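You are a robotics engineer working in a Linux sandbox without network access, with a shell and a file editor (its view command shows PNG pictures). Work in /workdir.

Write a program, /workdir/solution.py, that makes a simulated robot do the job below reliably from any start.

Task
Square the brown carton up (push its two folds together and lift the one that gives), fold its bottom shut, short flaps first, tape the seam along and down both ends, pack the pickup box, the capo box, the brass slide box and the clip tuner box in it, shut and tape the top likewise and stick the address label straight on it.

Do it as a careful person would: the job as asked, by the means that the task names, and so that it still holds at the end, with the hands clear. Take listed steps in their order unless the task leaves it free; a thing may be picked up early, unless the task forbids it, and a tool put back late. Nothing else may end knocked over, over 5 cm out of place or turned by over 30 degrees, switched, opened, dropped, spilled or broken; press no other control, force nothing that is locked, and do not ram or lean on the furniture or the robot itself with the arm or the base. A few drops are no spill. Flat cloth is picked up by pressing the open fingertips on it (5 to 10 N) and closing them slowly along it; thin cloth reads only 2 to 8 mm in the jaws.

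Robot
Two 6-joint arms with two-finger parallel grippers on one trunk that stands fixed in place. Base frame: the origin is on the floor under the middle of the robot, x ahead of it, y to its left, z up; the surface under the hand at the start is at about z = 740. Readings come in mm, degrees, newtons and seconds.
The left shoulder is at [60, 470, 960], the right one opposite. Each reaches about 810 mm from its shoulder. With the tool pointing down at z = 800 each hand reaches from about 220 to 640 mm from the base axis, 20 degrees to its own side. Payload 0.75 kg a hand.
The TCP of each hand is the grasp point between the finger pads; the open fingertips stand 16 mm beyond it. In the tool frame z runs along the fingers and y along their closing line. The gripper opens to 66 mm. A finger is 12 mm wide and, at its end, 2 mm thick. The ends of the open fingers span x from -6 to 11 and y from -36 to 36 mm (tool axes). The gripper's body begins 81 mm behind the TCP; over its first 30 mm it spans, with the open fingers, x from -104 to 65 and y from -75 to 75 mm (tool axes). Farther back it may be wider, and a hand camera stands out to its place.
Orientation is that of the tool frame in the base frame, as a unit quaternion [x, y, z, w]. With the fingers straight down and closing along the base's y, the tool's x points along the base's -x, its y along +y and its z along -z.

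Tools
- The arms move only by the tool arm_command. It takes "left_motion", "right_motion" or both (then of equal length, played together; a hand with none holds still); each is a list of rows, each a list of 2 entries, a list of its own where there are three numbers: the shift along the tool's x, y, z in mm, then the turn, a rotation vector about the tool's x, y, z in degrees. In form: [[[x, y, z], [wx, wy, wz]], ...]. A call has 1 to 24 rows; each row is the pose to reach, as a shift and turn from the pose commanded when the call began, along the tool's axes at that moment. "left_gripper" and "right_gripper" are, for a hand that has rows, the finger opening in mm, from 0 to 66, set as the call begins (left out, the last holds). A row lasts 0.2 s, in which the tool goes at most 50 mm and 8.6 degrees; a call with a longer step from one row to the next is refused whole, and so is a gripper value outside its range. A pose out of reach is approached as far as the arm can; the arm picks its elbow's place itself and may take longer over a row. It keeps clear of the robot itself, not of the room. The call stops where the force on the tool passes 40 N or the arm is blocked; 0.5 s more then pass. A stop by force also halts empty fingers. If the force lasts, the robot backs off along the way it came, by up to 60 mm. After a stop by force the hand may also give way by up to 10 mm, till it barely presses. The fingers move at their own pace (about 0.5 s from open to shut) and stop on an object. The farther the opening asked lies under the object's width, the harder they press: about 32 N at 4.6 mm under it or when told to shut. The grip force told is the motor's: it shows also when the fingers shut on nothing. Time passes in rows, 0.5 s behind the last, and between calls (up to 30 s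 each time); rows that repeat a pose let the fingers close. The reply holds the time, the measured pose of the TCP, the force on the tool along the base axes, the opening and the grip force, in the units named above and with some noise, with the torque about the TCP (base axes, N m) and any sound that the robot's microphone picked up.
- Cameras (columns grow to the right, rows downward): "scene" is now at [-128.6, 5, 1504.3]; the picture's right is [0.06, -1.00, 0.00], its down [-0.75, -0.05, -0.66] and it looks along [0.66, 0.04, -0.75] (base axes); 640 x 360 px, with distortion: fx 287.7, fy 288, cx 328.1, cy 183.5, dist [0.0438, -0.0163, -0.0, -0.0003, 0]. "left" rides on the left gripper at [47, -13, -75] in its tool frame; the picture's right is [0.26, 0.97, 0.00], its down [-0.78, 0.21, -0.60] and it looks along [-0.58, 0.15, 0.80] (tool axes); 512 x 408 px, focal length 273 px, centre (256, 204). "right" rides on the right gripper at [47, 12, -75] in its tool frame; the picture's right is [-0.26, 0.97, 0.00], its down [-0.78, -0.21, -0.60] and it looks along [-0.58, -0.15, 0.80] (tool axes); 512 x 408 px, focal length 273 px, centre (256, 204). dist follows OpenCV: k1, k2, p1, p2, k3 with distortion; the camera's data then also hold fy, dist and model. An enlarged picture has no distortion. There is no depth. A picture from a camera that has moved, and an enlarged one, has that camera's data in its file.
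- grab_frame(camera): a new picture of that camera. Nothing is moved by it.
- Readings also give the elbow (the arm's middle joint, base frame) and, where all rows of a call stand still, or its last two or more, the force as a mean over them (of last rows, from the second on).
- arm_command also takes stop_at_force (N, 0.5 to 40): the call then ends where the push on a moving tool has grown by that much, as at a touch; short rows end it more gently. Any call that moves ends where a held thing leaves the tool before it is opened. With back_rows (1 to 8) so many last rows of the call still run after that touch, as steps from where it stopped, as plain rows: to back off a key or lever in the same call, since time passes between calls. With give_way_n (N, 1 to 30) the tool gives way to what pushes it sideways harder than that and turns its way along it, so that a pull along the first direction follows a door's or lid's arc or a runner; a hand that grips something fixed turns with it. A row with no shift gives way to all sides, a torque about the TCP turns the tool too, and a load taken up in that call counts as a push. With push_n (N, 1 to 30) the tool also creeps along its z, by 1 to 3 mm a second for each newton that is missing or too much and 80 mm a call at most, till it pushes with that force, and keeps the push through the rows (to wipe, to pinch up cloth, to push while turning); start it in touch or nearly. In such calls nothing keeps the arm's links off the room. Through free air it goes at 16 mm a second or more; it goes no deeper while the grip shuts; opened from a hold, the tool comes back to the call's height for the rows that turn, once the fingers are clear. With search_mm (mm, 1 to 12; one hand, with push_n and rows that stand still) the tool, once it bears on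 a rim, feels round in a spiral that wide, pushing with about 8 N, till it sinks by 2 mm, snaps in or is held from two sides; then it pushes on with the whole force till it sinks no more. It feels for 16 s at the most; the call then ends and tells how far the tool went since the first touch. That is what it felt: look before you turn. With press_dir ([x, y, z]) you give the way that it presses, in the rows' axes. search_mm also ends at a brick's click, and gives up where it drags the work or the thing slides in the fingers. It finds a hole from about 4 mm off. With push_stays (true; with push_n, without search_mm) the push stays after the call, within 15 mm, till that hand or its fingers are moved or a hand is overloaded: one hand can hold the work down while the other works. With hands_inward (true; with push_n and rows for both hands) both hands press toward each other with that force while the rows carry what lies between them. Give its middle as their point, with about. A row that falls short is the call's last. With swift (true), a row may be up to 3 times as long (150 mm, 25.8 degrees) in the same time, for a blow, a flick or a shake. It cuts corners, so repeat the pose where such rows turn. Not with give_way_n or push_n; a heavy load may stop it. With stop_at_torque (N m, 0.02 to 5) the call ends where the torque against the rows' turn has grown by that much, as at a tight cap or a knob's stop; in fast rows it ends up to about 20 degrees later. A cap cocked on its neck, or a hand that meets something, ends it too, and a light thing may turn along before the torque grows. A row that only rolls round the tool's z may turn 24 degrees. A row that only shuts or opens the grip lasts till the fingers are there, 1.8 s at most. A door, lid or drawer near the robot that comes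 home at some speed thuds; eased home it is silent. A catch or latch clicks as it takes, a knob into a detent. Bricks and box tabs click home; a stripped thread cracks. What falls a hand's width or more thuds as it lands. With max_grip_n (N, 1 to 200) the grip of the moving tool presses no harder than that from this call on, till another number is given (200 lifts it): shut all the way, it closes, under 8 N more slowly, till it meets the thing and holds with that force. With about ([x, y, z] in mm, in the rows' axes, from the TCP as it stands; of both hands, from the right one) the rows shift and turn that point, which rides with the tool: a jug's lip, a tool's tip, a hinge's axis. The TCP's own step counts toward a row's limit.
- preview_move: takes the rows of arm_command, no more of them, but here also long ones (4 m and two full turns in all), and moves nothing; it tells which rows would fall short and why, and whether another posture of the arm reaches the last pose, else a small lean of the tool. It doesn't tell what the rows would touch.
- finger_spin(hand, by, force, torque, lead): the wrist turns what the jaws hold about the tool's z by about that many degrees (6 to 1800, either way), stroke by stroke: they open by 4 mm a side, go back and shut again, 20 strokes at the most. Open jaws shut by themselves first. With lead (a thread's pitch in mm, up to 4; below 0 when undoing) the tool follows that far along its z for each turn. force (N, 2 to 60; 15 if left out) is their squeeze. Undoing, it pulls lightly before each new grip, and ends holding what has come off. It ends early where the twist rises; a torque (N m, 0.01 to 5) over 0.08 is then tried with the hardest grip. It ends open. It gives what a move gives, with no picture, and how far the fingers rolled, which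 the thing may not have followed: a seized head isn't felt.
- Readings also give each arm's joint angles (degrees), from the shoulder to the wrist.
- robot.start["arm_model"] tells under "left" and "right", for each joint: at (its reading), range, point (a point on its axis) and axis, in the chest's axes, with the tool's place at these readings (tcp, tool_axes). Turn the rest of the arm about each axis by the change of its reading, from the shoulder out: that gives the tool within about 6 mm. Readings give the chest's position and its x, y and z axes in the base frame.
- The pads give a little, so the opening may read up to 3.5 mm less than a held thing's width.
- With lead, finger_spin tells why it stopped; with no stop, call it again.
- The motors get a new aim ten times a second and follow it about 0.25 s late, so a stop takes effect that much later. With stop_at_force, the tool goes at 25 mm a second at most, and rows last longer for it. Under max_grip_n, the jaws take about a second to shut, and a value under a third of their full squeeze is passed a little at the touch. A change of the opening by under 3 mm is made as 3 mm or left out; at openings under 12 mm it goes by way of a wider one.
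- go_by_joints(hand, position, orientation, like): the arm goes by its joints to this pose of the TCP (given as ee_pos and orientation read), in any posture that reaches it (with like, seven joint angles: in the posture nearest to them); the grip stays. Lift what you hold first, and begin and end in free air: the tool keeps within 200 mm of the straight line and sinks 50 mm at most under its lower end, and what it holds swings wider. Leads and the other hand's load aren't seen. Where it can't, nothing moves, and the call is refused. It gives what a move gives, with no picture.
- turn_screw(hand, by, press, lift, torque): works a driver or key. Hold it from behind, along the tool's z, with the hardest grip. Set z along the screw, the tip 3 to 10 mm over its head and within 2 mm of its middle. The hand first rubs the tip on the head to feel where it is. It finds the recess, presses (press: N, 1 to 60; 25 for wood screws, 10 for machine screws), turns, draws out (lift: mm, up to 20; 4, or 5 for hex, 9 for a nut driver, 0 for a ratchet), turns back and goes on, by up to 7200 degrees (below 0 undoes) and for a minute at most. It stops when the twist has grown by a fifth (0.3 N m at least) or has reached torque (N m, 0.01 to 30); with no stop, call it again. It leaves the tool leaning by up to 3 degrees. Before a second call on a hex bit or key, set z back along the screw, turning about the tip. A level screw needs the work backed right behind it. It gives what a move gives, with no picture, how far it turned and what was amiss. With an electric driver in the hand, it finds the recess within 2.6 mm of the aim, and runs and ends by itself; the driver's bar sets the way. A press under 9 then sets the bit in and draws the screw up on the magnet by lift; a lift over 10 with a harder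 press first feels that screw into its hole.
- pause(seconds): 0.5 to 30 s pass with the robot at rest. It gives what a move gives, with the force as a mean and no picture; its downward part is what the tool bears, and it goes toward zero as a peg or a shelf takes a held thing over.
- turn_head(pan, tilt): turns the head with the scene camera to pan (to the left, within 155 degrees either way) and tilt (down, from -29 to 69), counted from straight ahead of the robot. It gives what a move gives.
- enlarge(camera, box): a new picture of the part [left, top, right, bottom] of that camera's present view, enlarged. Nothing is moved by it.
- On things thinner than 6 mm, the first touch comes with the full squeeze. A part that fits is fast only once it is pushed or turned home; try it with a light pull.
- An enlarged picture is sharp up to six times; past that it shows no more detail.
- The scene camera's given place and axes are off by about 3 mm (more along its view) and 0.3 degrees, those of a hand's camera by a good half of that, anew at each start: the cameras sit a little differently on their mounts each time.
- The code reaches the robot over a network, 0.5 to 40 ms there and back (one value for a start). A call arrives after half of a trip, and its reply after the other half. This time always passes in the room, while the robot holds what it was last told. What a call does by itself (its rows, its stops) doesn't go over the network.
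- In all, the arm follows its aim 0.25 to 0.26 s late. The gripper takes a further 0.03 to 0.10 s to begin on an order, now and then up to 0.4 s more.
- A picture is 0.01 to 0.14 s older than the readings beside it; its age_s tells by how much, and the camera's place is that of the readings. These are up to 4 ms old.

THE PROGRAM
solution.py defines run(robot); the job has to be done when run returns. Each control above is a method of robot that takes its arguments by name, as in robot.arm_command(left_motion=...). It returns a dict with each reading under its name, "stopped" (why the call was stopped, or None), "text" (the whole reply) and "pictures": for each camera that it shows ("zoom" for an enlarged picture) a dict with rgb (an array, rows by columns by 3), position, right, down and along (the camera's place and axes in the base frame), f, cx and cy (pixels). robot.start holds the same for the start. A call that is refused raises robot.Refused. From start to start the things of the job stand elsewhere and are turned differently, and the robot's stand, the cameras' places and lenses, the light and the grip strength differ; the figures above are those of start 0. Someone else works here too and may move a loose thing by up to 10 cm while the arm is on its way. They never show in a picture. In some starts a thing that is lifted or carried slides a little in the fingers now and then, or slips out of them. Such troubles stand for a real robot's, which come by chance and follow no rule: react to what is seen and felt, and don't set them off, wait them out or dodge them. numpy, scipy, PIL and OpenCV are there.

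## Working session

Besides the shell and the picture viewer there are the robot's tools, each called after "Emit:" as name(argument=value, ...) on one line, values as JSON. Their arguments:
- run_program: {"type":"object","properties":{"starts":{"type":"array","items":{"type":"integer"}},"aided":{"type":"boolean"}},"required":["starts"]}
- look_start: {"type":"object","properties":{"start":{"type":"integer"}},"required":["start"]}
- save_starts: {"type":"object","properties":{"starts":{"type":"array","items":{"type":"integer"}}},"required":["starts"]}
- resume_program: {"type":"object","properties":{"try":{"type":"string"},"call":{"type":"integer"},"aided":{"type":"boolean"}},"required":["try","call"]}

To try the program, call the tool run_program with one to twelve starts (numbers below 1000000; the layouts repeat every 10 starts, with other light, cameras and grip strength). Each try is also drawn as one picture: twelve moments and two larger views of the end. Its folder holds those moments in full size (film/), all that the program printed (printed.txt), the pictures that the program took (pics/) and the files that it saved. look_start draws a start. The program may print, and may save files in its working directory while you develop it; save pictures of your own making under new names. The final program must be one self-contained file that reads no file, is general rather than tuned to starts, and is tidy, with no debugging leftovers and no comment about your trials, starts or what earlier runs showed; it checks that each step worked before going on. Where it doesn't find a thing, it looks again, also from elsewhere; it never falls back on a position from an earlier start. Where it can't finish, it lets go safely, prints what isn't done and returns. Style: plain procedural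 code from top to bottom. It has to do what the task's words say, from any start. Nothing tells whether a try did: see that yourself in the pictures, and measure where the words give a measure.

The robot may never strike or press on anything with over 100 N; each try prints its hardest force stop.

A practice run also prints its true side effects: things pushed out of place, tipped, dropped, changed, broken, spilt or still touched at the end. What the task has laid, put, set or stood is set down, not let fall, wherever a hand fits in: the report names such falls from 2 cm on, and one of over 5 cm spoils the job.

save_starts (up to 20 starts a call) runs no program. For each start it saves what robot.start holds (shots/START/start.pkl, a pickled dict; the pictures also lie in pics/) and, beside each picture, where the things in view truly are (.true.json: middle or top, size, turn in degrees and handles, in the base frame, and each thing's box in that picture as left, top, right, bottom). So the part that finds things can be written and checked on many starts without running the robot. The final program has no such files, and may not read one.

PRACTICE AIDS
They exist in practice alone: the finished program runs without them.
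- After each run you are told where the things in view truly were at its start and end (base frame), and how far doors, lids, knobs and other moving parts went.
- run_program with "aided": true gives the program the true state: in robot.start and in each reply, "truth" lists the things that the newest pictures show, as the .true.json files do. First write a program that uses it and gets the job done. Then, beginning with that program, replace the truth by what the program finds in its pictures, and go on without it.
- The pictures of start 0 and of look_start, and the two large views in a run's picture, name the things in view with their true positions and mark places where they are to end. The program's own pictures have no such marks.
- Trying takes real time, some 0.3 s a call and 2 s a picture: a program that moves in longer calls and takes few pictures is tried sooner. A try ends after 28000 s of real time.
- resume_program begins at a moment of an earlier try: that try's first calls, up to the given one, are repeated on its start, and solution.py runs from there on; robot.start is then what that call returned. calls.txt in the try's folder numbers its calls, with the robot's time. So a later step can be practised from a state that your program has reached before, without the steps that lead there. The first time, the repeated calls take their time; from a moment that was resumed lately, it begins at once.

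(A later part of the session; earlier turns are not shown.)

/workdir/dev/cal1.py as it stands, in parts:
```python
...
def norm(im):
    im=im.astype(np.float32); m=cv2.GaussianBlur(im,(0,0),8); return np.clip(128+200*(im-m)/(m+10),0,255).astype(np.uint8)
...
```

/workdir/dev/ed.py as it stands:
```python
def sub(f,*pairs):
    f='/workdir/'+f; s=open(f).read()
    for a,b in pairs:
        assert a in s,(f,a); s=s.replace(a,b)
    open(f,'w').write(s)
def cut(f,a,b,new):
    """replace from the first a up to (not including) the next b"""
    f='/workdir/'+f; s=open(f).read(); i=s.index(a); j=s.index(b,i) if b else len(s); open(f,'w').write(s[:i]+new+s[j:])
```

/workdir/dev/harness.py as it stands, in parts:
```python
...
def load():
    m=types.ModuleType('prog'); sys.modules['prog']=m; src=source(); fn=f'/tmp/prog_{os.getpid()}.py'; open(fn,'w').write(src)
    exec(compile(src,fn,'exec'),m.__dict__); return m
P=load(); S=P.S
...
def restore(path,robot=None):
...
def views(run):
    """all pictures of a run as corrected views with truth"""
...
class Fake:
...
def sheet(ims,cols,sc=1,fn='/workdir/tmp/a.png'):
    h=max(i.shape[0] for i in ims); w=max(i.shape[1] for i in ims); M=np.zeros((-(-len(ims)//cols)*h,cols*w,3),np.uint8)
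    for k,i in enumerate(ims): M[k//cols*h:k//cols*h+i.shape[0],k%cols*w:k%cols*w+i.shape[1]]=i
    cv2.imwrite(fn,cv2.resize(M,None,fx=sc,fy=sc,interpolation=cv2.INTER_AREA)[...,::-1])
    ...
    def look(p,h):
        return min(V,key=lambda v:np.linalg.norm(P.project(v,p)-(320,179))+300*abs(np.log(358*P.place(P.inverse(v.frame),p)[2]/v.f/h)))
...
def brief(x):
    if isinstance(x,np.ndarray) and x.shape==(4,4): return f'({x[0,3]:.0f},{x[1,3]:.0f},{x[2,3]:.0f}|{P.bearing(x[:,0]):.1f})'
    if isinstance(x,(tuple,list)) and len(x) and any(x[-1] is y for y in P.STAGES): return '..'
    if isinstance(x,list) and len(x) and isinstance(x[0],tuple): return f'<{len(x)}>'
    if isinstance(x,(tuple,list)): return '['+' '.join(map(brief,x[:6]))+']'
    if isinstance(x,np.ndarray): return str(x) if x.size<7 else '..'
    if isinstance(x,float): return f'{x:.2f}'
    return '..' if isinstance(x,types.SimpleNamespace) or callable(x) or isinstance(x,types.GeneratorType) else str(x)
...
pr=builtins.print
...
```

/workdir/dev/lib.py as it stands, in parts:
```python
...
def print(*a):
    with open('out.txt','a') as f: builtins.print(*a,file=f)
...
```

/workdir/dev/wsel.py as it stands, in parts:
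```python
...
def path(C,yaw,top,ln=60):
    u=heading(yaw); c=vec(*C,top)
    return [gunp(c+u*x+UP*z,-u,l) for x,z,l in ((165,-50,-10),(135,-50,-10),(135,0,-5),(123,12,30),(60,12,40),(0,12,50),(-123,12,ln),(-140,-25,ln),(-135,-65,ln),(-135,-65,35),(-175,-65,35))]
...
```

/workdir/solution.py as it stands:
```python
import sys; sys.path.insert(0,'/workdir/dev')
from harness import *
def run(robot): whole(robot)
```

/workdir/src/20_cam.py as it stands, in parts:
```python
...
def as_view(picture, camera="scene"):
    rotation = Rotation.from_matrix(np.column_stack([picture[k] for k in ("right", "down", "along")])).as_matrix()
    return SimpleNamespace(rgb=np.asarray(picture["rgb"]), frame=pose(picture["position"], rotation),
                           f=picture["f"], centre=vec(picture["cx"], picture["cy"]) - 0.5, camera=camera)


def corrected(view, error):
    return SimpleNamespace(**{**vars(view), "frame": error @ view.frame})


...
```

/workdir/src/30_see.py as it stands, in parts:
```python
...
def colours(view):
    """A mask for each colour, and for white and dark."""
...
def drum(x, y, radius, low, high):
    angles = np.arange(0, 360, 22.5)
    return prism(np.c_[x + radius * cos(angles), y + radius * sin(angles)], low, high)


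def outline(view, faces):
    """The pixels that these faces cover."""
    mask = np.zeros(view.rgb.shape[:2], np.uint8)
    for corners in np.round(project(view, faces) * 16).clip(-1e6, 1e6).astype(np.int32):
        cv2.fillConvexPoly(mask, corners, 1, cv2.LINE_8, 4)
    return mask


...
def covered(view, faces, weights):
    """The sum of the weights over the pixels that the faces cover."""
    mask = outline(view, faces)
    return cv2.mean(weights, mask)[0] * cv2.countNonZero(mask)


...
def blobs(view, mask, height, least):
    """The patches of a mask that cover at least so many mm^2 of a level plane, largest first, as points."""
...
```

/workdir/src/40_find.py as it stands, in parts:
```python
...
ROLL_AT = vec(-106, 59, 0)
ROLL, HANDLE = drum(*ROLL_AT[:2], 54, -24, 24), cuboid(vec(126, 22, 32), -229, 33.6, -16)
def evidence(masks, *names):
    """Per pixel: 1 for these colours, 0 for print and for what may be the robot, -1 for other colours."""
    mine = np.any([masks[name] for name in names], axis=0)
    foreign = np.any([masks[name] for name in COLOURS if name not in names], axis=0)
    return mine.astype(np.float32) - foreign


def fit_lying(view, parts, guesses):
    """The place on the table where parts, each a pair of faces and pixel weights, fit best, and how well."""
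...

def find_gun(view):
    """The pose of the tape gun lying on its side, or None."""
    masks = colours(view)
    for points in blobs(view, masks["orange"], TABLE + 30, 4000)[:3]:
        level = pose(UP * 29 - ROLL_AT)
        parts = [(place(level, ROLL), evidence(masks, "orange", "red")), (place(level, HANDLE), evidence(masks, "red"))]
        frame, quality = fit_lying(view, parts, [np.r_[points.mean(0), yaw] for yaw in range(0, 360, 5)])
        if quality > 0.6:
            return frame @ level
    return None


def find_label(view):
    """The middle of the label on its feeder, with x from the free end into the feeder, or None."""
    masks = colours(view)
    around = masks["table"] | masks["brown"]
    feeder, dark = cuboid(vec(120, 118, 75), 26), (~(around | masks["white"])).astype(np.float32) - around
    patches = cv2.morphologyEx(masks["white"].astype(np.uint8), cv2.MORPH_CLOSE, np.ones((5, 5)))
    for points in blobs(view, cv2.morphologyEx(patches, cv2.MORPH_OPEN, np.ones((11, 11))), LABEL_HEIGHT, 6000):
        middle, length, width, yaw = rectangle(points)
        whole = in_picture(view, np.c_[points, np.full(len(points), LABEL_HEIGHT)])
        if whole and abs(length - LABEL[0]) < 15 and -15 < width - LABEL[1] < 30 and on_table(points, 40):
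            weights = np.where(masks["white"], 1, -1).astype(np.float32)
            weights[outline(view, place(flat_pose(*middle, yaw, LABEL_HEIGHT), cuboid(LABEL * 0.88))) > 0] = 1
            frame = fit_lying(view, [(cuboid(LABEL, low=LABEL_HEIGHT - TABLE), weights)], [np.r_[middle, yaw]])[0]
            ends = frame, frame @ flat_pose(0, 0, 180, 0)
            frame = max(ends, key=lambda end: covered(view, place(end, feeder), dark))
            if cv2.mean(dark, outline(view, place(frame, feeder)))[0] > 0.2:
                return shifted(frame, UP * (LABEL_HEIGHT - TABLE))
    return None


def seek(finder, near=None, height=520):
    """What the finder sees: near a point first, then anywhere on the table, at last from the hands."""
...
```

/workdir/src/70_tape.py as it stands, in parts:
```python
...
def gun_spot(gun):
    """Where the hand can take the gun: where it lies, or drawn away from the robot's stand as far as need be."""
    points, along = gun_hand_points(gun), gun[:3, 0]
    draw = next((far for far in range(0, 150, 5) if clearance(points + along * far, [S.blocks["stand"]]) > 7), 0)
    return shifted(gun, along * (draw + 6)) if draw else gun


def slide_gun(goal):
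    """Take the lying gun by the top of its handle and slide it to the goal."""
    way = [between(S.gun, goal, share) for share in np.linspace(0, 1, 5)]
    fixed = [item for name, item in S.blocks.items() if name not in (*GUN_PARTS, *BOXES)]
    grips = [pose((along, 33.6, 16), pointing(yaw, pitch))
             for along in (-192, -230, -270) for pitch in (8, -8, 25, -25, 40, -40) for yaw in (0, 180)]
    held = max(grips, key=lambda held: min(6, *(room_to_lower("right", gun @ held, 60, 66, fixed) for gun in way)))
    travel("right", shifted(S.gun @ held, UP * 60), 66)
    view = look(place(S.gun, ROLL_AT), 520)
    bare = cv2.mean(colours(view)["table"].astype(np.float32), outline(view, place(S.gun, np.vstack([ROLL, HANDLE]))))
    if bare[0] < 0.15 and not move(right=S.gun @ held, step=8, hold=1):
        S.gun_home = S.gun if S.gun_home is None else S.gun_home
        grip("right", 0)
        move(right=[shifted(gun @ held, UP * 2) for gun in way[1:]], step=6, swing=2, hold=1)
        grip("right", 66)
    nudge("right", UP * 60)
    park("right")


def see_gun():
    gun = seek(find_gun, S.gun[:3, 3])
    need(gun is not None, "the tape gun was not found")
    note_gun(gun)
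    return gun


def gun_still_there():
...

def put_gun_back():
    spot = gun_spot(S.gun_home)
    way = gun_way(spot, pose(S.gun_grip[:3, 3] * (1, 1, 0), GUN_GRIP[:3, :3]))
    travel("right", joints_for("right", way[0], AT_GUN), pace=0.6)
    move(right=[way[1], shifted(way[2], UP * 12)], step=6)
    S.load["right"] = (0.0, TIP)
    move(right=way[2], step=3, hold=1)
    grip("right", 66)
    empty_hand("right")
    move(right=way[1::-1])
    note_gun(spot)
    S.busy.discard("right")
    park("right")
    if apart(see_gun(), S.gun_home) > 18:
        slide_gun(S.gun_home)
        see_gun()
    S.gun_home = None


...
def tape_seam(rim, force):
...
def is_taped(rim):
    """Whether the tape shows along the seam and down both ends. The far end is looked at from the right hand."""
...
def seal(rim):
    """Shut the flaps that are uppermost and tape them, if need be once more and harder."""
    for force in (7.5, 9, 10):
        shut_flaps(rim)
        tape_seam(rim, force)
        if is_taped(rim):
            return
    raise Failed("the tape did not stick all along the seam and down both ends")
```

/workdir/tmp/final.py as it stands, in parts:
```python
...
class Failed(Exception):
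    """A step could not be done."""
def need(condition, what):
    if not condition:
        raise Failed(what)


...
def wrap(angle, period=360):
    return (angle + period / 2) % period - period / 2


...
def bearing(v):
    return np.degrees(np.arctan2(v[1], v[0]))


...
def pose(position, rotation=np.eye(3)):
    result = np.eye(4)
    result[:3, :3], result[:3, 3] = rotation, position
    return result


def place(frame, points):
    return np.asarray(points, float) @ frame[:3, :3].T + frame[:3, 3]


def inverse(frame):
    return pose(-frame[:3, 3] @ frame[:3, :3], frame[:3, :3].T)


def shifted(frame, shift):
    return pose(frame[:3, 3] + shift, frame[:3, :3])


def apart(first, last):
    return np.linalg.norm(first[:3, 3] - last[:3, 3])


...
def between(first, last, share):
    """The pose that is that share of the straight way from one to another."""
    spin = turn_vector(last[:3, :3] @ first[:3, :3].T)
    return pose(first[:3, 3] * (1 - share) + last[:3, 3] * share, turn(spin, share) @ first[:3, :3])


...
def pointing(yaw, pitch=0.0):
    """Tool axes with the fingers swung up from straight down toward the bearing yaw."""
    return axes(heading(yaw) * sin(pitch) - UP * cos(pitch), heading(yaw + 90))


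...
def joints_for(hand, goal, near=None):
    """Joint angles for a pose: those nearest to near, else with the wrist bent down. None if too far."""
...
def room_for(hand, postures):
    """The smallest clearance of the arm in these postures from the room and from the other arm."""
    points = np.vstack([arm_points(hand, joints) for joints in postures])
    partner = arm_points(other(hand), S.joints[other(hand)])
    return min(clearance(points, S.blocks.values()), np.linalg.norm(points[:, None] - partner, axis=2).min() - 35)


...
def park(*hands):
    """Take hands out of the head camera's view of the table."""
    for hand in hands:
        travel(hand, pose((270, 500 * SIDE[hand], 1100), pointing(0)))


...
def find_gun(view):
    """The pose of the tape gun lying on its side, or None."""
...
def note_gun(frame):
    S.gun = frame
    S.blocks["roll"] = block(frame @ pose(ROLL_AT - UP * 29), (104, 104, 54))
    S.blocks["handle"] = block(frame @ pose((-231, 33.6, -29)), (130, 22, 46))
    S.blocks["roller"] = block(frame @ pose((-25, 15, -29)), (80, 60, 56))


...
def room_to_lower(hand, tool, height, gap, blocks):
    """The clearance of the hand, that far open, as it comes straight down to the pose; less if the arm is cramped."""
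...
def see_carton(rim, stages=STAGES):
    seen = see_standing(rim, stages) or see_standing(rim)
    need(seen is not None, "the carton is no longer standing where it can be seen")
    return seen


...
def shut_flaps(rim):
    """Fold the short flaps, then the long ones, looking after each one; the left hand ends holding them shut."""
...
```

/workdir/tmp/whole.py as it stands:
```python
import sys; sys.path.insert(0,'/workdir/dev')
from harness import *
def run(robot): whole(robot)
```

View /workdir/tmp/a.png

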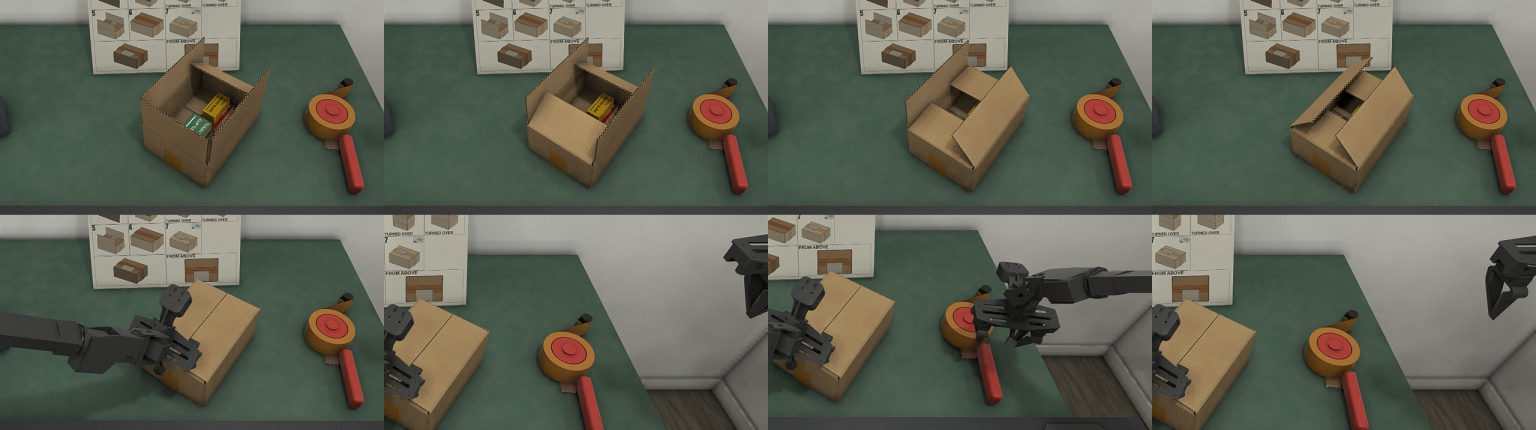

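```bash
cd /workdir && cat > tmp/t601.py <<'E'
import sys; sys.path.insert(0,'/workdir/dev')
from harness import *
import json
from PIL import Image
restore('139_start601/ck_585_is_taped.pkl')
def lv(n):
    d=json.load(open(f'/workdir/runs/138_start601/pics/{n}_zoom.json')); d['rgb']=np.array(Image.open(f'/workdir/runs/138_start601/pics/{n}_zoom.png').convert('RGB'))
    return P.corrected(P.as_view(d,'scene'),S.head_error)
G={n:P.find_gun(lv(n)) for n in (646,655,699,713)}
for n,g in G.items(): pr(n,brief(g), brief(P.gun_spot(g)))
P.note_gun(G[699]); goal=G[646]
pr('apart',P.apart(G[699],goal))
way=[P.between(S.gun,goal,s) for s in np.linspace(0,1,5)]
fixed=[item for name,item in S.blocks.items() if name not in (*P.GUN_PARTS,*P.BOXES)]
for along in (-192,-230,-270):
  for pitch in (8,-8,25,-25,40,-40):
    for yaw in (0,180):
        held=P.pose((along,33.6,16),P.pointing(yaw,pitch))
        r=min(P.room_to_lower('right',g@held,60,66,fixed) for g in way)
        if r>3:
            end=P.joints_for('right',P.shifted(S.gun@held,P.UP*60))
            pr(along,pitch,yaw,round(r,1),end,round(P.room_for('right',[end]),1))
pr(S.joints)
E
python3 tmp/t601.py
```

```text
646 (530,-461,769|-8.3) (545,-464,769|-8.3)
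655 (545,-458,769|-7.1) (545,-458,769|-7.1)
699 (239,-15,769|-132.2) (239,-15,769|-132.2)
713 (548,-465,769|-9.2) (548,-465,769|-9.2)
apart 532.7929081796993
{'left': array([ -8.8, -26.1, 107.6,  -0. ,  99.2,  -8.7]), 'right': array([ -8.2, -27.2, 108.1,  -0. ,  99. ,  -8.2])}
```

```bash
cd /workdir && cat > tmp/t2.py <<'E'
import sys; sys.path.insert(0,'/workdir/dev')
from harness import *
from PIL import Image
ims=[np.array(Image.open(f'/workdir/runs/138_start601/pics/{n}_zoom.png').convert('RGB')) for n in (699,706,758,817)]
sheet(ims,2,1)
E
python3 tmp/t2.py; grep -n "def fit_lying" -A22 src/*.py | cut -d- -f2- ; grep -n "def blobs" -A14 src/*.py| cut -d- -f2-; grep -n "def colours" -A28 src/*.py| cut -d- -f2-; grep -n "def evidence" -A8 src/*.py| cut -d- -f2-;  grep -n "def covered" -A8 src/*.py| cut -d- -f2-; sed -n 1,67p src/40_find.py
```

```text
src/40_find.py:19:def fit_lying(view, parts, guesses):
20-    """The place on the table where parts, each a pair of faces and pixel weights, fit best, and how well."""
21-    def merit(values):
22-        return sum(covered(view, place(flat_pose(*values), faces), weights) for faces, weights in parts)
23-
24-    values, score = climb(merit, max(guesses, key=merit), vec(5, 5, 5))
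25-    frame = flat_pose(*values)
26-    seen = sum(covered(view, place(frame, faces), np.maximum(np.abs(weights), 0.2)) for faces, weights in parts)
27-    return frame, score / max(seen, 1)
28-
29-
30-def refit(view, frame, size, weights):
31-    """The shift and turn in its own frame with which a block fits best, and the mean weight that it then covers."""
32-    weights = weights.astype(np.float32)
33-
34-    def faces(values):
35-        return place(frame @ flat_pose(*values, 0), cuboid(size))
36-
37-    change, score = climb(lambda values: covered(view, faces(values), weights) - np.sum((values * (2, 1, 1)) ** 2),
38-                          np.zeros(3), vec(4, 4, 3))
39-    return change, score / max(outline(view, faces(change)).sum(), 1)
40-
41-
src/30_see.py:80:def blobs(view, mask, height, least):
81-    """The patches of a mask that cover at least so many mm^2 of a level plane, largest first, as points."""
82-    mask = cv2.morphologyEx(mask.astype(np.uint8), cv2.MORPH_OPEN, np.ones((2, 2)))
83-    mask = cv2.morphologyEx(mask, cv2.MORPH_CLOSE, np.ones((5, 5)))
84-    found = []
85-    for contour in cv2.findContours(mask, cv2.RETR_EXTERNAL, cv2.CHAIN_APPROX_NONE)[0]:
86-        points = on_plane(view, contour[:, 0], UP * height)[:, :2].astype(np.float32)
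87-        found.append((cv2.contourArea(points), points))
88-    return [points for area, points in sorted(found, key=lambda entry: -entry[0]) if area >= least]
89-
90-
91-def rectangle(points):
92-    """The middle, length, width and bearing of the smallest rectangle round the points."""
93-    middle, (a, b), angle = cv2.minAreaRect(points)
94-    return vec(*middle), max(a, b), min(a, b), angle if a >= b else angle + 90
src/30_see.py:23:def colours(view):
24-    """A mask for each colour, and for white and dark."""
25-    ratios = colour_ratios(view) - S.white[view.camera]
26-    hue, strength = np.degrees(np.arctan2(ratios[..., 1], ratios[..., 0])), np.hypot(ratios[..., 0], ratios[..., 1])
27-    masks = {name: (hue > a) & (hue <= b) & (strength > c) & (strength <= d) for name, (a, b, c, d) in COLOURS.items()}
28-    masks["white"] = (strength < 0.16) & (ratios[..., 2] > -0.6)
29-    masks["dark"] = (strength < 0.2) & (ratios[..., 2] < -0.85) & ~masks["table"]
30-    return masks
31-
32-
33-def prism(section, low, high):
34-    """The faces of a prism over a convex section with an even number of corners, as quadrangles."""
35-    bottom, top = (np.c_[section, np.full(len(section), z)] for z in (low, high))
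36-    sides = [[bottom[i - 1], bottom[i], top[i], top[i - 1]] for i in range(len(section))]
37-    caps = [ring[[i, i + 1, -i - 2, -i - 1]] for ring in (bottom, top) for i in range(len(section) // 2 - 1)]
38-    return np.array(sides + caps)
39-
40-
41-def cuboid(size, x=0.0, y=0.0, low=0.0):
42-    return prism(vec([1, 1], [-1, 1], [-1, -1], [1, -1]) * size[:2] / 2 + (x, y), low, low + size[2])
43-
44-
45-def drum(x, y, radius, low, high):
46-    angles = np.arange(0, 360, 22.5)
47-    return prism(np.c_[x + radius * cos(angles), y + radius * sin(angles)], low, high)
48-
49-
50-def outline(view, faces):
51-    """The pixels that these faces cover."""
src/40_find.py:12:def evidence(masks, *names):
13-    """Per pixel: 1 for these colours, 0 for print and for what may be the robot, -1 for other colours."""
14-    mine = np.any([masks[name] for name in names], axis=0)
15-    foreign = np.any([masks[name] for name in COLOURS if name not in names], axis=0)
16-    return mine.astype(np.float32) - foreign
17-
18-
19-def fit_lying(view, parts, guesses):
20-    """The place on the table where parts, each a pair of faces and pixel weights, fit best, and how well."""
src/30_see.py:63:def covered(view, faces, weights):
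64-    """The sum of the weights over the pixels that the faces cover."""
65-    mask = outline(view, faces)
66-    return cv2.mean(weights, mask)[0] * cv2.countNonZero(mask)
67-
68-
69-def climb(merit, start, steps, rounds=2):
70-    """The values near start with the highest merit; steps gives the scale of each."""
71-    best = np.array(start, float)

# ---------------------------------------------------------------- the things on the table

BOXES = {"pickup": ("blue", vec(95, 54, 36)), "capo": ("red", vec(95, 50, 26)),
         "brass slide": ("yellow", vec(72, 34, 34)), "clip tuner": ("green", vec(68, 52, 30))}
LABEL, LABEL_HEIGHT = vec(114, 76, 0), 815.0
# The tape gun's frame has its origin in the roller, x from the handle to the roller, z along the axle.
ROLL_AT = vec(-106, 59, 0)
ROLL, HANDLE = drum(*ROLL_AT[:2], 54, -24, 24), cuboid(vec(126, 22, 32), -229, 33.6, -16)


def evidence(masks, *names):
    """Per pixel: 1 for these colours, 0 for print and for what may be the robot, -1 for other colours."""
    mine = np.any([masks[name] for name in names], axis=0)
    foreign = np.any([masks[name] for name in COLOURS if name not in names], axis=0)
    return mine.astype(np.float32) - foreign


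def fit_lying(view, parts, guesses):
    """The place on the table where parts, each a pair of faces and pixel weights, fit best, and how well."""
    def merit(values):
        return sum(covered(view, place(flat_pose(*values), faces), weights) for faces, weights in parts)

    values, score = climb(merit, max(guesses, key=merit), vec(5, 5, 5))
    frame = flat_pose(*values)
    seen = sum(covered(view, place(frame, faces), np.maximum(np.abs(weights), 0.2)) for faces, weights in parts)
    return frame, score / max(seen, 1)


def refit(view, frame, size, weights):
    """The shift and turn in its own frame with which a block fits best, and the mean weight that it then covers."""
    weights = weights.astype(np.float32)

    def faces(values):
        return place(frame @ flat_pose(*values, 0), cuboid(size))

    change, score = climb(lambda values: covered(view, faces(values), weights) - np.sum((values * (2, 1, 1)) ** 2),
                          np.zeros(3), vec(4, 4, 3))
    return change, score / max(outline(view, faces(change)).sum(), 1)


def on_table(points, margin=0):
    """Whether a patch lies on the part of the table that is in front of the leaflet or beside it."""
    middle = np.r_[points.mean(0), TABLE]
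    ahead, aside, _ = place(inverse(S.leaflet), middle)
    return 150 < middle[0] < 850 and abs(middle[1]) < 680 and (ahead < -margin or abs(aside) > 230 + ahead * 0.25)


def find_box(view, name, floor=TABLE):
    """The pose and size of a box as it lies, on whichever face, or None."""
    colour, size = BOXES[name]
    weights = evidence(colours(view), colour)
    if S.gun is not None:
        weights[outline(view, place(S.gun, np.vstack([ROLL, HANDLE * (1.02, 1, 1.3)]))) > 0] = 0
    found = []
    for points in [points for points in blobs(view, weights > 0, floor + 15, 700) if on_table(points)][:2]:
        hull = cv2.convexHull(points)[:, 0]
        weights[cv2.erode(outline(view, [np.c_[hull, np.full(len(hull), floor + 15)]]), np.ones((5, 5))) > 0] = 1
        guesses = [np.r_[points.mean(0) + (shift, 0), yaw] for yaw in range(0, 180, 15) for shift in (0, -15)]
        for bonus, lying in ((1.05, size), (1, size[[0, 2, 1]]), (1, size[[1, 2, 0]])):
            faces = cuboid(lying, low=floor - TABLE)
            frame, quality = fit_lying(view, [(faces, weights)], guesses)
            found.append((bonus * covered(view, place(frame, faces), weights), quality, frame, lying))
    _, quality, frame, lying = max(found, key=lambda entry: entry[0], default=(0, 0, None, None))
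    return block(shifted(frame, UP * (floor - TABLE)), lying) if quality > 0.6 else None
```

View /workdir/tmp/a.png

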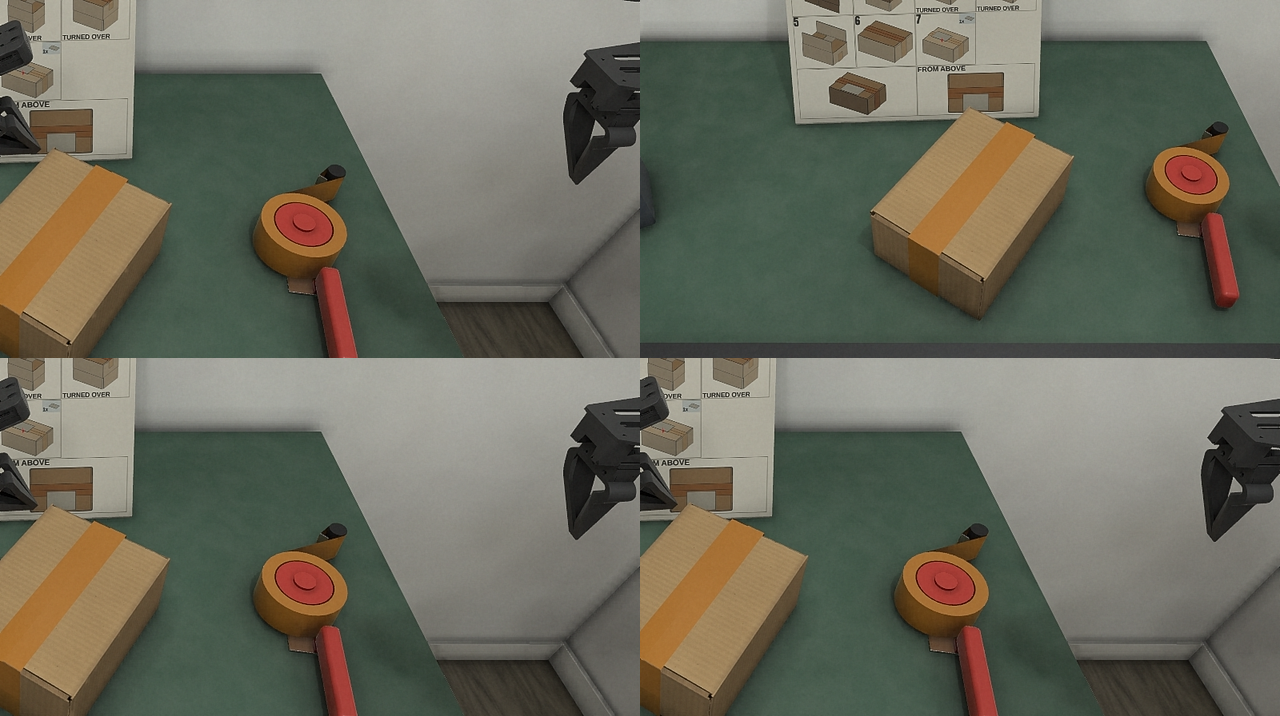

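```bash
cd /workdir && cat dev/ed.py; cat dev/reg_box.py | head -40; nproc; grep -n "def shut_flaps" -A32 src/65_flaps.py | cut -d- -f2-; grep -n "def see_carton" -A26 src/45_carton.py | cut -d- -f2-; sed -n 128,160p src/40_find.py
```

```text
def sub(f,*pairs):
    f='/workdir/'+f; s=open(f).read()
    for a,b in pairs:
        assert a in s,(f,a); s=s.replace(a,b)
    open(f,'w').write(s)
def cut(f,a,b,new):
    """replace from the first a up to (not including) the next b"""
    f='/workdir/'+f; s=open(f).read(); i=s.index(a); j=s.index(b,i) if b else len(s); open(f,'w').write(s[:i]+new+s[j:])
import sys; sys.path.insert(0,'/workdir/dev')
from harness import *
from prog import *
rf=P.refit
def refit2(*a): D.r=rf(*a); return D.r
P.refit=refit2; res={k:[] for k in BOXES}; seen=set()
for d in sorted(sum((glob.glob(f'runs/{r}*') for r in sys.argv[1:]),[])):
    run=d[5:]; V=views(run)
    for c in glob.glob(d+'/ck_*_carry_box.pkl'):
        n=int(c.split('ck_')[1].split('_')[0]); restore(c[5:])
        for v in [v for v in V if n<v.n<=n+7 and v.kind in HANDS]:
            name=min([k for k in S.unpacked],key=lambda k:apart(S.blocks[k][0],v.frame@pose(UP*150))); frame,size=S.blocks[name]; t=v.truth.get(name+' box')
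            key=(run,name,tuple(np.round(v.frame[:3,3]/10)))
            if key in seen or not t: continue
            seen.add(key); r=box_again(v,name,frame,size); f=frame@flat_pose(*D.r[0],0); e=place(inverse(f),t['centre'])
            res[name].append([e[0],e[1],wrap(t['yaw']-bearing(f[:,0]),180),D.r[1],place(inverse(frame),t['centre'])[1]])
            if r is None or abs(e[1])>4.5 or D.r[1]<-.1: pr(run,v.n,name,r is not None,np.array(res[name][-1]),D.r[0])
for k,v in res.items(): v=np.array(v); pr(k,len(v),'rms',np.sqrt((v**2).mean(0)),'max',abs(v).max(0),'share',v[:,3].min().round(2))
2
130:def shut_flaps(rim):
    """Fold the short flaps, then the long ones, looking after each one; the left hand ends holding them shut."""
    for _ in range(14):
        park(*HANDS)
        top, angles = see_carton(rim)
        short = min(RIGHT, LEFT, key=lambda flap: angles[flap] > 45)
        astray = max(np.linalg.norm(top[:2, 3] - S.work[:2, 3]) / 22, turned(top, S.work) / 6)
        if astray > 1 and np.abs(angles).min() < 15:
            shift_carton(top, angles)
        elif astray > 2:
            steer_carton(top)
        elif angles[short] < 45:
            fold_short_flap(top, short, int(max(angles[short] - 5, 0)), 120 if rim == BOTTOM_UP else 105)
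        elif angles[FRONT] < 27:
            fold_long_flap(top, FRONT, int(angles[FRONT]), hold_short=True)
        elif angles[BACK] < 27:
            fold_long_flap(top, BACK, int(angles[BACK]), hold_short=False)
        else:
            hold_shut(top)
            return
    raise Failed("the flaps could not be shut")
def survey():
    """Find the tape gun, the label and the boxes that are not packed yet."""
    park(*HANDS)
    views = [look(vec(440, y, TABLE), 520) for y in (-360, 360)]

    def locate(name, finder, views):
        found = next((found for found in map(finder, views) if found is not None), None)
        found = seek(finder) if found is None else found
        need(found is not None, f"the {name} was not found")
        return found

    note_gun(locate("tape gun", find_gun, views))
    S.label = locate("label", find_label, views[::-1])
    S.blocks["feeder"] = block(S.label @ pose((24, 0, TABLE - LABEL_HEIGHT)), (124, 118, 75))
    S.blocks["label"] = block(S.label @ pose((-42, 0, TABLE - LABEL_HEIGHT)), (34, 80, 78))
    for name in S.unpacked:
        S.blocks[name] = locate(name + " box", lambda view: find_box(view, name), views)
```

```bash
cd /workdir && cp -r src tmp/src_v4 && cat > tmp/e.py <<'E'
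import sys; sys.path.insert(0,'/workdir/dev')
from ed import *
cut('src/40_find.py','def find_gun(view):','def find_label','''def find_gun(view):
    """The pose of the tape gun lying on its side, or None. The red hub tells its roll from the tape on the carton."""
    masks, level = colours(view), pose(UP * 29 - ROLL_AT)
    red = evidence(masks, "red")
    parts = [(place(level, ROLL), evidence(masks, "orange", "red")), (place(level, HANDLE), red)]
    for points in blobs(view, masks["orange"], TABLE + 30, 4000)[:4]:
        frame, quality = fit_lying(view, parts, [np.r_[points.mean(0), yaw] for yaw in range(0, 360, 5)])
        if quality > 0.6 and covered(view, place(frame @ level, HUB), red) >= 0:
            return frame @ level
    return None


''')
sub('src/40_find.py',("-229, 33.6, -16)\n","-229, 33.6, -16)\nHUB = drum(*ROLL_AT[:2], 34, 24, 24)\n"))
sub('src/70_tape.py',("seek(find_gun, S.gun[:3, 3])","seek(find_gun, place(S.gun, ROLL_AT))"),
('''    park("right")
    if apart(see_gun(), S.gun_home) > 18:
        slide_gun(S.gun_home)
        see_gun()
    S.gun_home = None
''','''    park("right")


def tidy_gun():
    """Slide the gun to where it lay before it was needed, if it lies elsewhere now."""
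    if S.gun_home is not None and apart(see_gun(), S.gun_home) > 18:
        slide_gun(S.gun_home)
        need(apart(see_gun(), S.gun_home) < 30, "the tape gun is not back in its place")
    S.gun_home = None
'''),
('''    for force in (7.5, 9, 10):
        shut_flaps(rim)
        tape_seam(rim, force)
        if is_taped(rim):
            return
    raise Failed("the tape did not stick all along the seam and down both ends")
''','''    forces = [7.5, 9, 10]
    while not is_taped(rim):
        need(forces, "the tape did not stick all along the seam and down both ends")
        shut_flaps(rim)
        tape_seam(rim, forces.pop(0))
    tidy_gun()
'''),
('''    top, angles = see_carton(rim)
    view = look(top[:3, 3], 360)
''','''    park(*HANDS)
    top, angles = see_carton(rim)
    view = look(top[:3, 3], 360)
'''),
('''    put_gun_back()
    park("left")
''','''    put_gun_back()
'''))
E
python3 tmp/e.py && python3 tmp/t601.py | head -5; grep -n "def see_carton" -A26 src/*.py | cut -d- -f3-; cat > tmp/reg_gun.py <<'E'
import sys; sys.path.insert(0,'/workdir/dev')
from harness import *
from multiprocessing import Pool
cv2.setNumThreads(1)
def one(d):
    run=d[5:]; restore(glob.glob(d+'/ck_*_end.pkl')[0][5:]); res=[]
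    for v in views(run):
        if v.n<92 or v.kind!='zoom': continue
        masks,level=P.colours(v),P.pose(P.UP*29-P.ROLL_AT); red=P.evidence(masks,'red')
        parts=[(P.place(level,P.ROLL),P.evidence(masks,'orange','red')),(P.place(level,P.HANDLE),red)]
        t=(v.truth or {}).get('red tape gun')
        for k,pts in enumerate(P.blobs(v,masks['orange'],P.TABLE+30,4000)[:4]):
            f,q=P.fit_lying(v,parts,[np.r_[pts.mean(0),yaw] for yaw in range(0,360,5)]); g=f@level
            if q>.6:
                hub=cv2.mean(red,P.outline(v,P.place(g,P.HUB)))[0]
                e=P.place(P.inverse(g),t['centre']) if t else np.full(3,999.)
                res.append((run,v.n,k,q,hub,*e,P.wrap(t['yaw']-P.bearing(g[:,0])) if t else 999, t['centre'][2] if t else 0,cv2.mean(red,P.outline(v,P.place(g,P.HANDLE)))[0]))
    return res
if __name__=='__main__':
    with Pool(2) as p: R=sum(p.map(one,sorted(glob.glob('runs/137_*')+glob.glob('runs/130_*'))),[])
    pickle.dump(R,open('tmp/reg_gun.pkl','wb'))
E
time timeout 560 python3 tmp/reg_gun.py
```

```text
646 (530,-461,769|-8.3) (545,-464,769|-8.3)
655 (545,-458,769|-7.1) (545,-458,769|-7.1)
699 (548,-463,769|-8.9) (548,-463,769|-8.9)
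713 (548,-465,769|-9.2) (548,-465,769|-9.2)
apart 18.987087268915563
src/65_flaps.py:5:def see_carton(rim, stages=STAGES):
    seen = see_standing(rim, stages) or see_standing(rim)
    need(seen is not None, "the carton is no longer standing where it can be seen")
    return seen


def at(frame, tool, force=np.zeros(3)):
    """A waypoint that is given in a frame of the carton."""
    return frame @ tool, frame[:3, :3] @ force


def folded(flap, angle):
    """The direction from a flap's hinge to its edge."""
    return UP * cos(angle) + INWARD[flap] * sin(angle)


def short_flap_ramp(flap, angle):
    """Shut fingers whose sloping side bears on a short flap's edge, so that pressing down folds it in."""
    lean = np.interp(angle, (40, 100), (48, 0))
    side = max(angle, lean + 22)
    rotation = axes(Y * 0.45 - folded(flap, lean) * 0.89, folded(flap, lean + 90) * -INWARD[flap][0])
    hinge = vec(0, 25, -4) - INWARD[flap] * 119
    return tip_at(hinge + FLAP * folded(flap, angle) - 28 * folded(flap, side) - 3 * folded(flap, side + 90), rotation)


def fold_short_flap(top, flap, start, end):
    first = short_flap_ramp(flap, start)
real	1m13.719s
user	2m20.618s
sys	0m2.592s
```

```bash
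cd /workdir && python3 - <<'E'
import pickle,numpy as np
np.set_printoptions(precision=2,suppress=True,linewidth=170)
R=pickle.load(open('tmp/reg_gun.pkl','rb')); A=np.array([r[2:] for r in R],float); print(len(R))
lying=abs(A[:,7]-769)<4; med=np.median(A[lying][:,3:6],0); print(med)
good=lying&(np.linalg.norm(A[:,3:5]-med[:2],axis=1)<25)
print('true',good.sum(),'hub min',np.sort(A[good,2])[:12],'handle min',np.sort(A[good,8])[:12],'yaw err',np.sort(abs(A[good,6]))[-12:])
bad=~good
print('other',bad.sum(), 'rejected',(A[bad,2]<0).sum())
for r,a in zip(np.array(R,object)[bad&(A[:,2]>=0)][:45],A[bad&(A[:,2]>=0)]): print(r[0],r[1],a)
print('rejected hub values',np.sort(A[bad&(A[:,2]<0),2]))
E
```

```text
1519
[-141.81   51.12    0.  ]
true 828 hub min [0.24 0.48 0.62 0.66 0.66 0.68 0.69 0.69 0.72 0.72 0.73 0.75] handle min [0.   0.   0.57 0.59 0.6  0.6  0.62 0.63 0.65 0.65 0.66 0.66] yaw err [ 1.9   1.91  1.92  2.    2.    2.01  2.17  2.23  2.46  2.48 31.97 32.91]
other 691 rejected 55
130_start127 199 [  0.     0.91   0.99 999.   999.   999.   999.     0.     0.86]
130_start127 214 [  0.     0.9    1.   999.   999.   999.   999.     0.     0.84]
130_start127 216 [  0.     0.9    0.99 999.   999.   999.   999.     0.     0.86]
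130_start127 242 [  0.     0.9    0.99 999.   999.   999.   999.     0.     0.84]
130_start127 300 [  0.     0.9    0.98 999.   999.   999.   999.     0.     0.86]
130_start127 301 [  0.     0.91   1.   999.   999.   999.   999.     0.     0.86]
130_start127 314 [   1.      0.81    0.69  531.86  309.29  347.   -135.09 1116.      1.  ]
130_start127 344 [  1.     0.91   1.   999.   999.   999.   999.     0.     0.86]
130_start127 570 [  0.     0.91   1.   999.   999.   999.   999.     0.     0.87]
130_start127 571 [  0.     0.91   1.   999.   999.   999.   999.     0.     0.86]
130_start127 613 [  1.     0.92   1.   999.   999.   999.   999.     0.     0.86]
130_start127 636 [  1.     0.91   1.   999.   999.   999.   999.     0.     0.85]
130_start321 177 [  0.     0.83   0.54 999.   999.   999.   999.     0.     0.8 ]
130_start321 186 [  0.     0.93   1.   999.   999.   999.   999.     0.     0.82]
130_start321 196 [  0.     0.92   1.   999.   999.   999.   999.     0.     0.76]
130_start321 201 [  0.     0.93   1.   999.   999.   999.   999.     0.     0.88]
130_start321 203 [  0.     0.93   1.   999.   999.   999.   999.     0.     0.89]
130_start321 229 [  0.     0.91   1.   999.   999.   999.   999.     0.     0.78]
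130_start321 287 [  0.     0.91   1.   999.   999.   999.   999.     0.     0.82]
130_start321 288 [  0.     0.92   1.   999.   999.   999.   999.     0.     0.83]
130_start321 297 [  0.     0.92   1.   999.   999.   999.   999.     0.     0.84]
130_start321 339 [  1.     0.92   1.   999.   999.   999.   999.     0.     0.82]
130_start321 348 [  1.     0.92   1.   999.   999.   999.   999.     0.     0.84]
130_start321 366 [  1.     0.91   1.   999.   999.   999.   999.     0.     0.85]
130_start321 552 [  0.     0.93   1.   999.   999.   999.   999.     0.     0.84]
130_start321 553 [  0.     0.92   1.   999.   999.   999.   999.     0.     0.84]
130_start321 562 [  0.     0.93   1.   999.   999.   999.   999.     0.     0.85]
130_start321 604 [  0.     0.93   1.   999.   999.   999.   999.     0.     0.84]
130_start321 613 [  0.     0.93   1.   999.   999.   999.   999.     0.     0.85]
130_start321 636 [  1.     0.92   1.   999.   999.   999.   999.     0.     0.84]
130_start503 186 [  0.     0.87   0.97 999.   999.   999.   999.     0.     0.85]
130_start503 201 [  0.     0.9    0.99 999.   999.   999.   999.     0.     0.85]
130_start503 203 [  0.     0.89   0.99 999.   999.   999.   999.     0.     0.84]
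130_start503 229 [  0.     0.89   1.   999.   999.   999.   999.     0.     0.82]
130_start503 287 [  0.     0.9    0.99 999.   999.   999.   999.     0.     0.83]
130_start503 288 [  0.     0.9    1.   999.   999.   999.   999.     0.     0.84]
130_start503 331 [  1.     0.9    1.   999.   999.   999.   999.     0.     0.85]
130_start503 532 [  0.     0.91   0.99 999.   999.   999.   999.     0.     0.85]
130_start503 533 [  0.     0.9    0.99 999.   999.   999.   999.     0.     0.84]
130_start503 575 [  1.     0.91   1.   999.   999.   999.   999.     0.     0.85]
130_start503 600 [  1.     0.91   1.   999.   999.   999.   999.     0.     0.85]
130_start510 128 [  0.     0.92   1.   999.   999.   999.   999.     0.     0.68]
130_start510 133 [  0.     0.91   0.99 999.   999.   999.   999.     0.     0.64]
130_start510 135 [  0.     0.91   0.98 999.   999.   999.   999.     0.     0.68]
130_start510 161 [  0.     0.92   1.   999.   999.   999.   999.     0.     0.69]
rejected hub values [-1.   -1.   -1.   -1.   -1.   -1.   -0.99 -0.99 -0.99 -0.99 -0.99 -0.99 -0.98 -0.98 -0.98 -0.98 -0.98 -0.97 -0.97 -0.97 -0.97 -0.96 -0.96 -0.95 -0.95 -0.95 -0.95 -0.95
 -0.94 -0.94 -0.94 -0.94 -0.94 -0.94 -0.94 -0.94 -0.94 -0.93 -0.93 -0.93 -0.93 -0.93 -0.93 -0.92 -0.92 -0.91 -0.91 -0.9  -0.9  -0.89 -0.87 -0.86 -0.85 -0.84 -0.81]
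```

```bash
cd /workdir && cat > tmp/e.py <<'E'
import sys; sys.path.insert(0,'/workdir/dev')
from ed import *
sub('src/40_find.py',('''        if quality > 0.6 and covered(view, place(frame @ level, HUB), red) >= 0:
''','''        hub, handle = (covered(view, place(frame @ level, faces), red) for faces in (HUB, HANDLE))
        if quality > 0.6 and hub >= 0 and handle > 0:
'''))
E
python3 tmp/e.py && python3 tmp/t601.py | head -5; cat src/*.py | awk 'length>120'; cp tmp/whole.py solution.py
```

```text
646 (530,-461,769|-8.3) (545,-464,769|-8.3)
655 (545,-458,769|-7.1) (545,-458,769|-7.1)
699 (548,-463,769|-8.9) (548,-463,769|-8.9)
713 (548,-465,769|-9.2) (548,-465,769|-9.2)
apart 18.987087268915563
```

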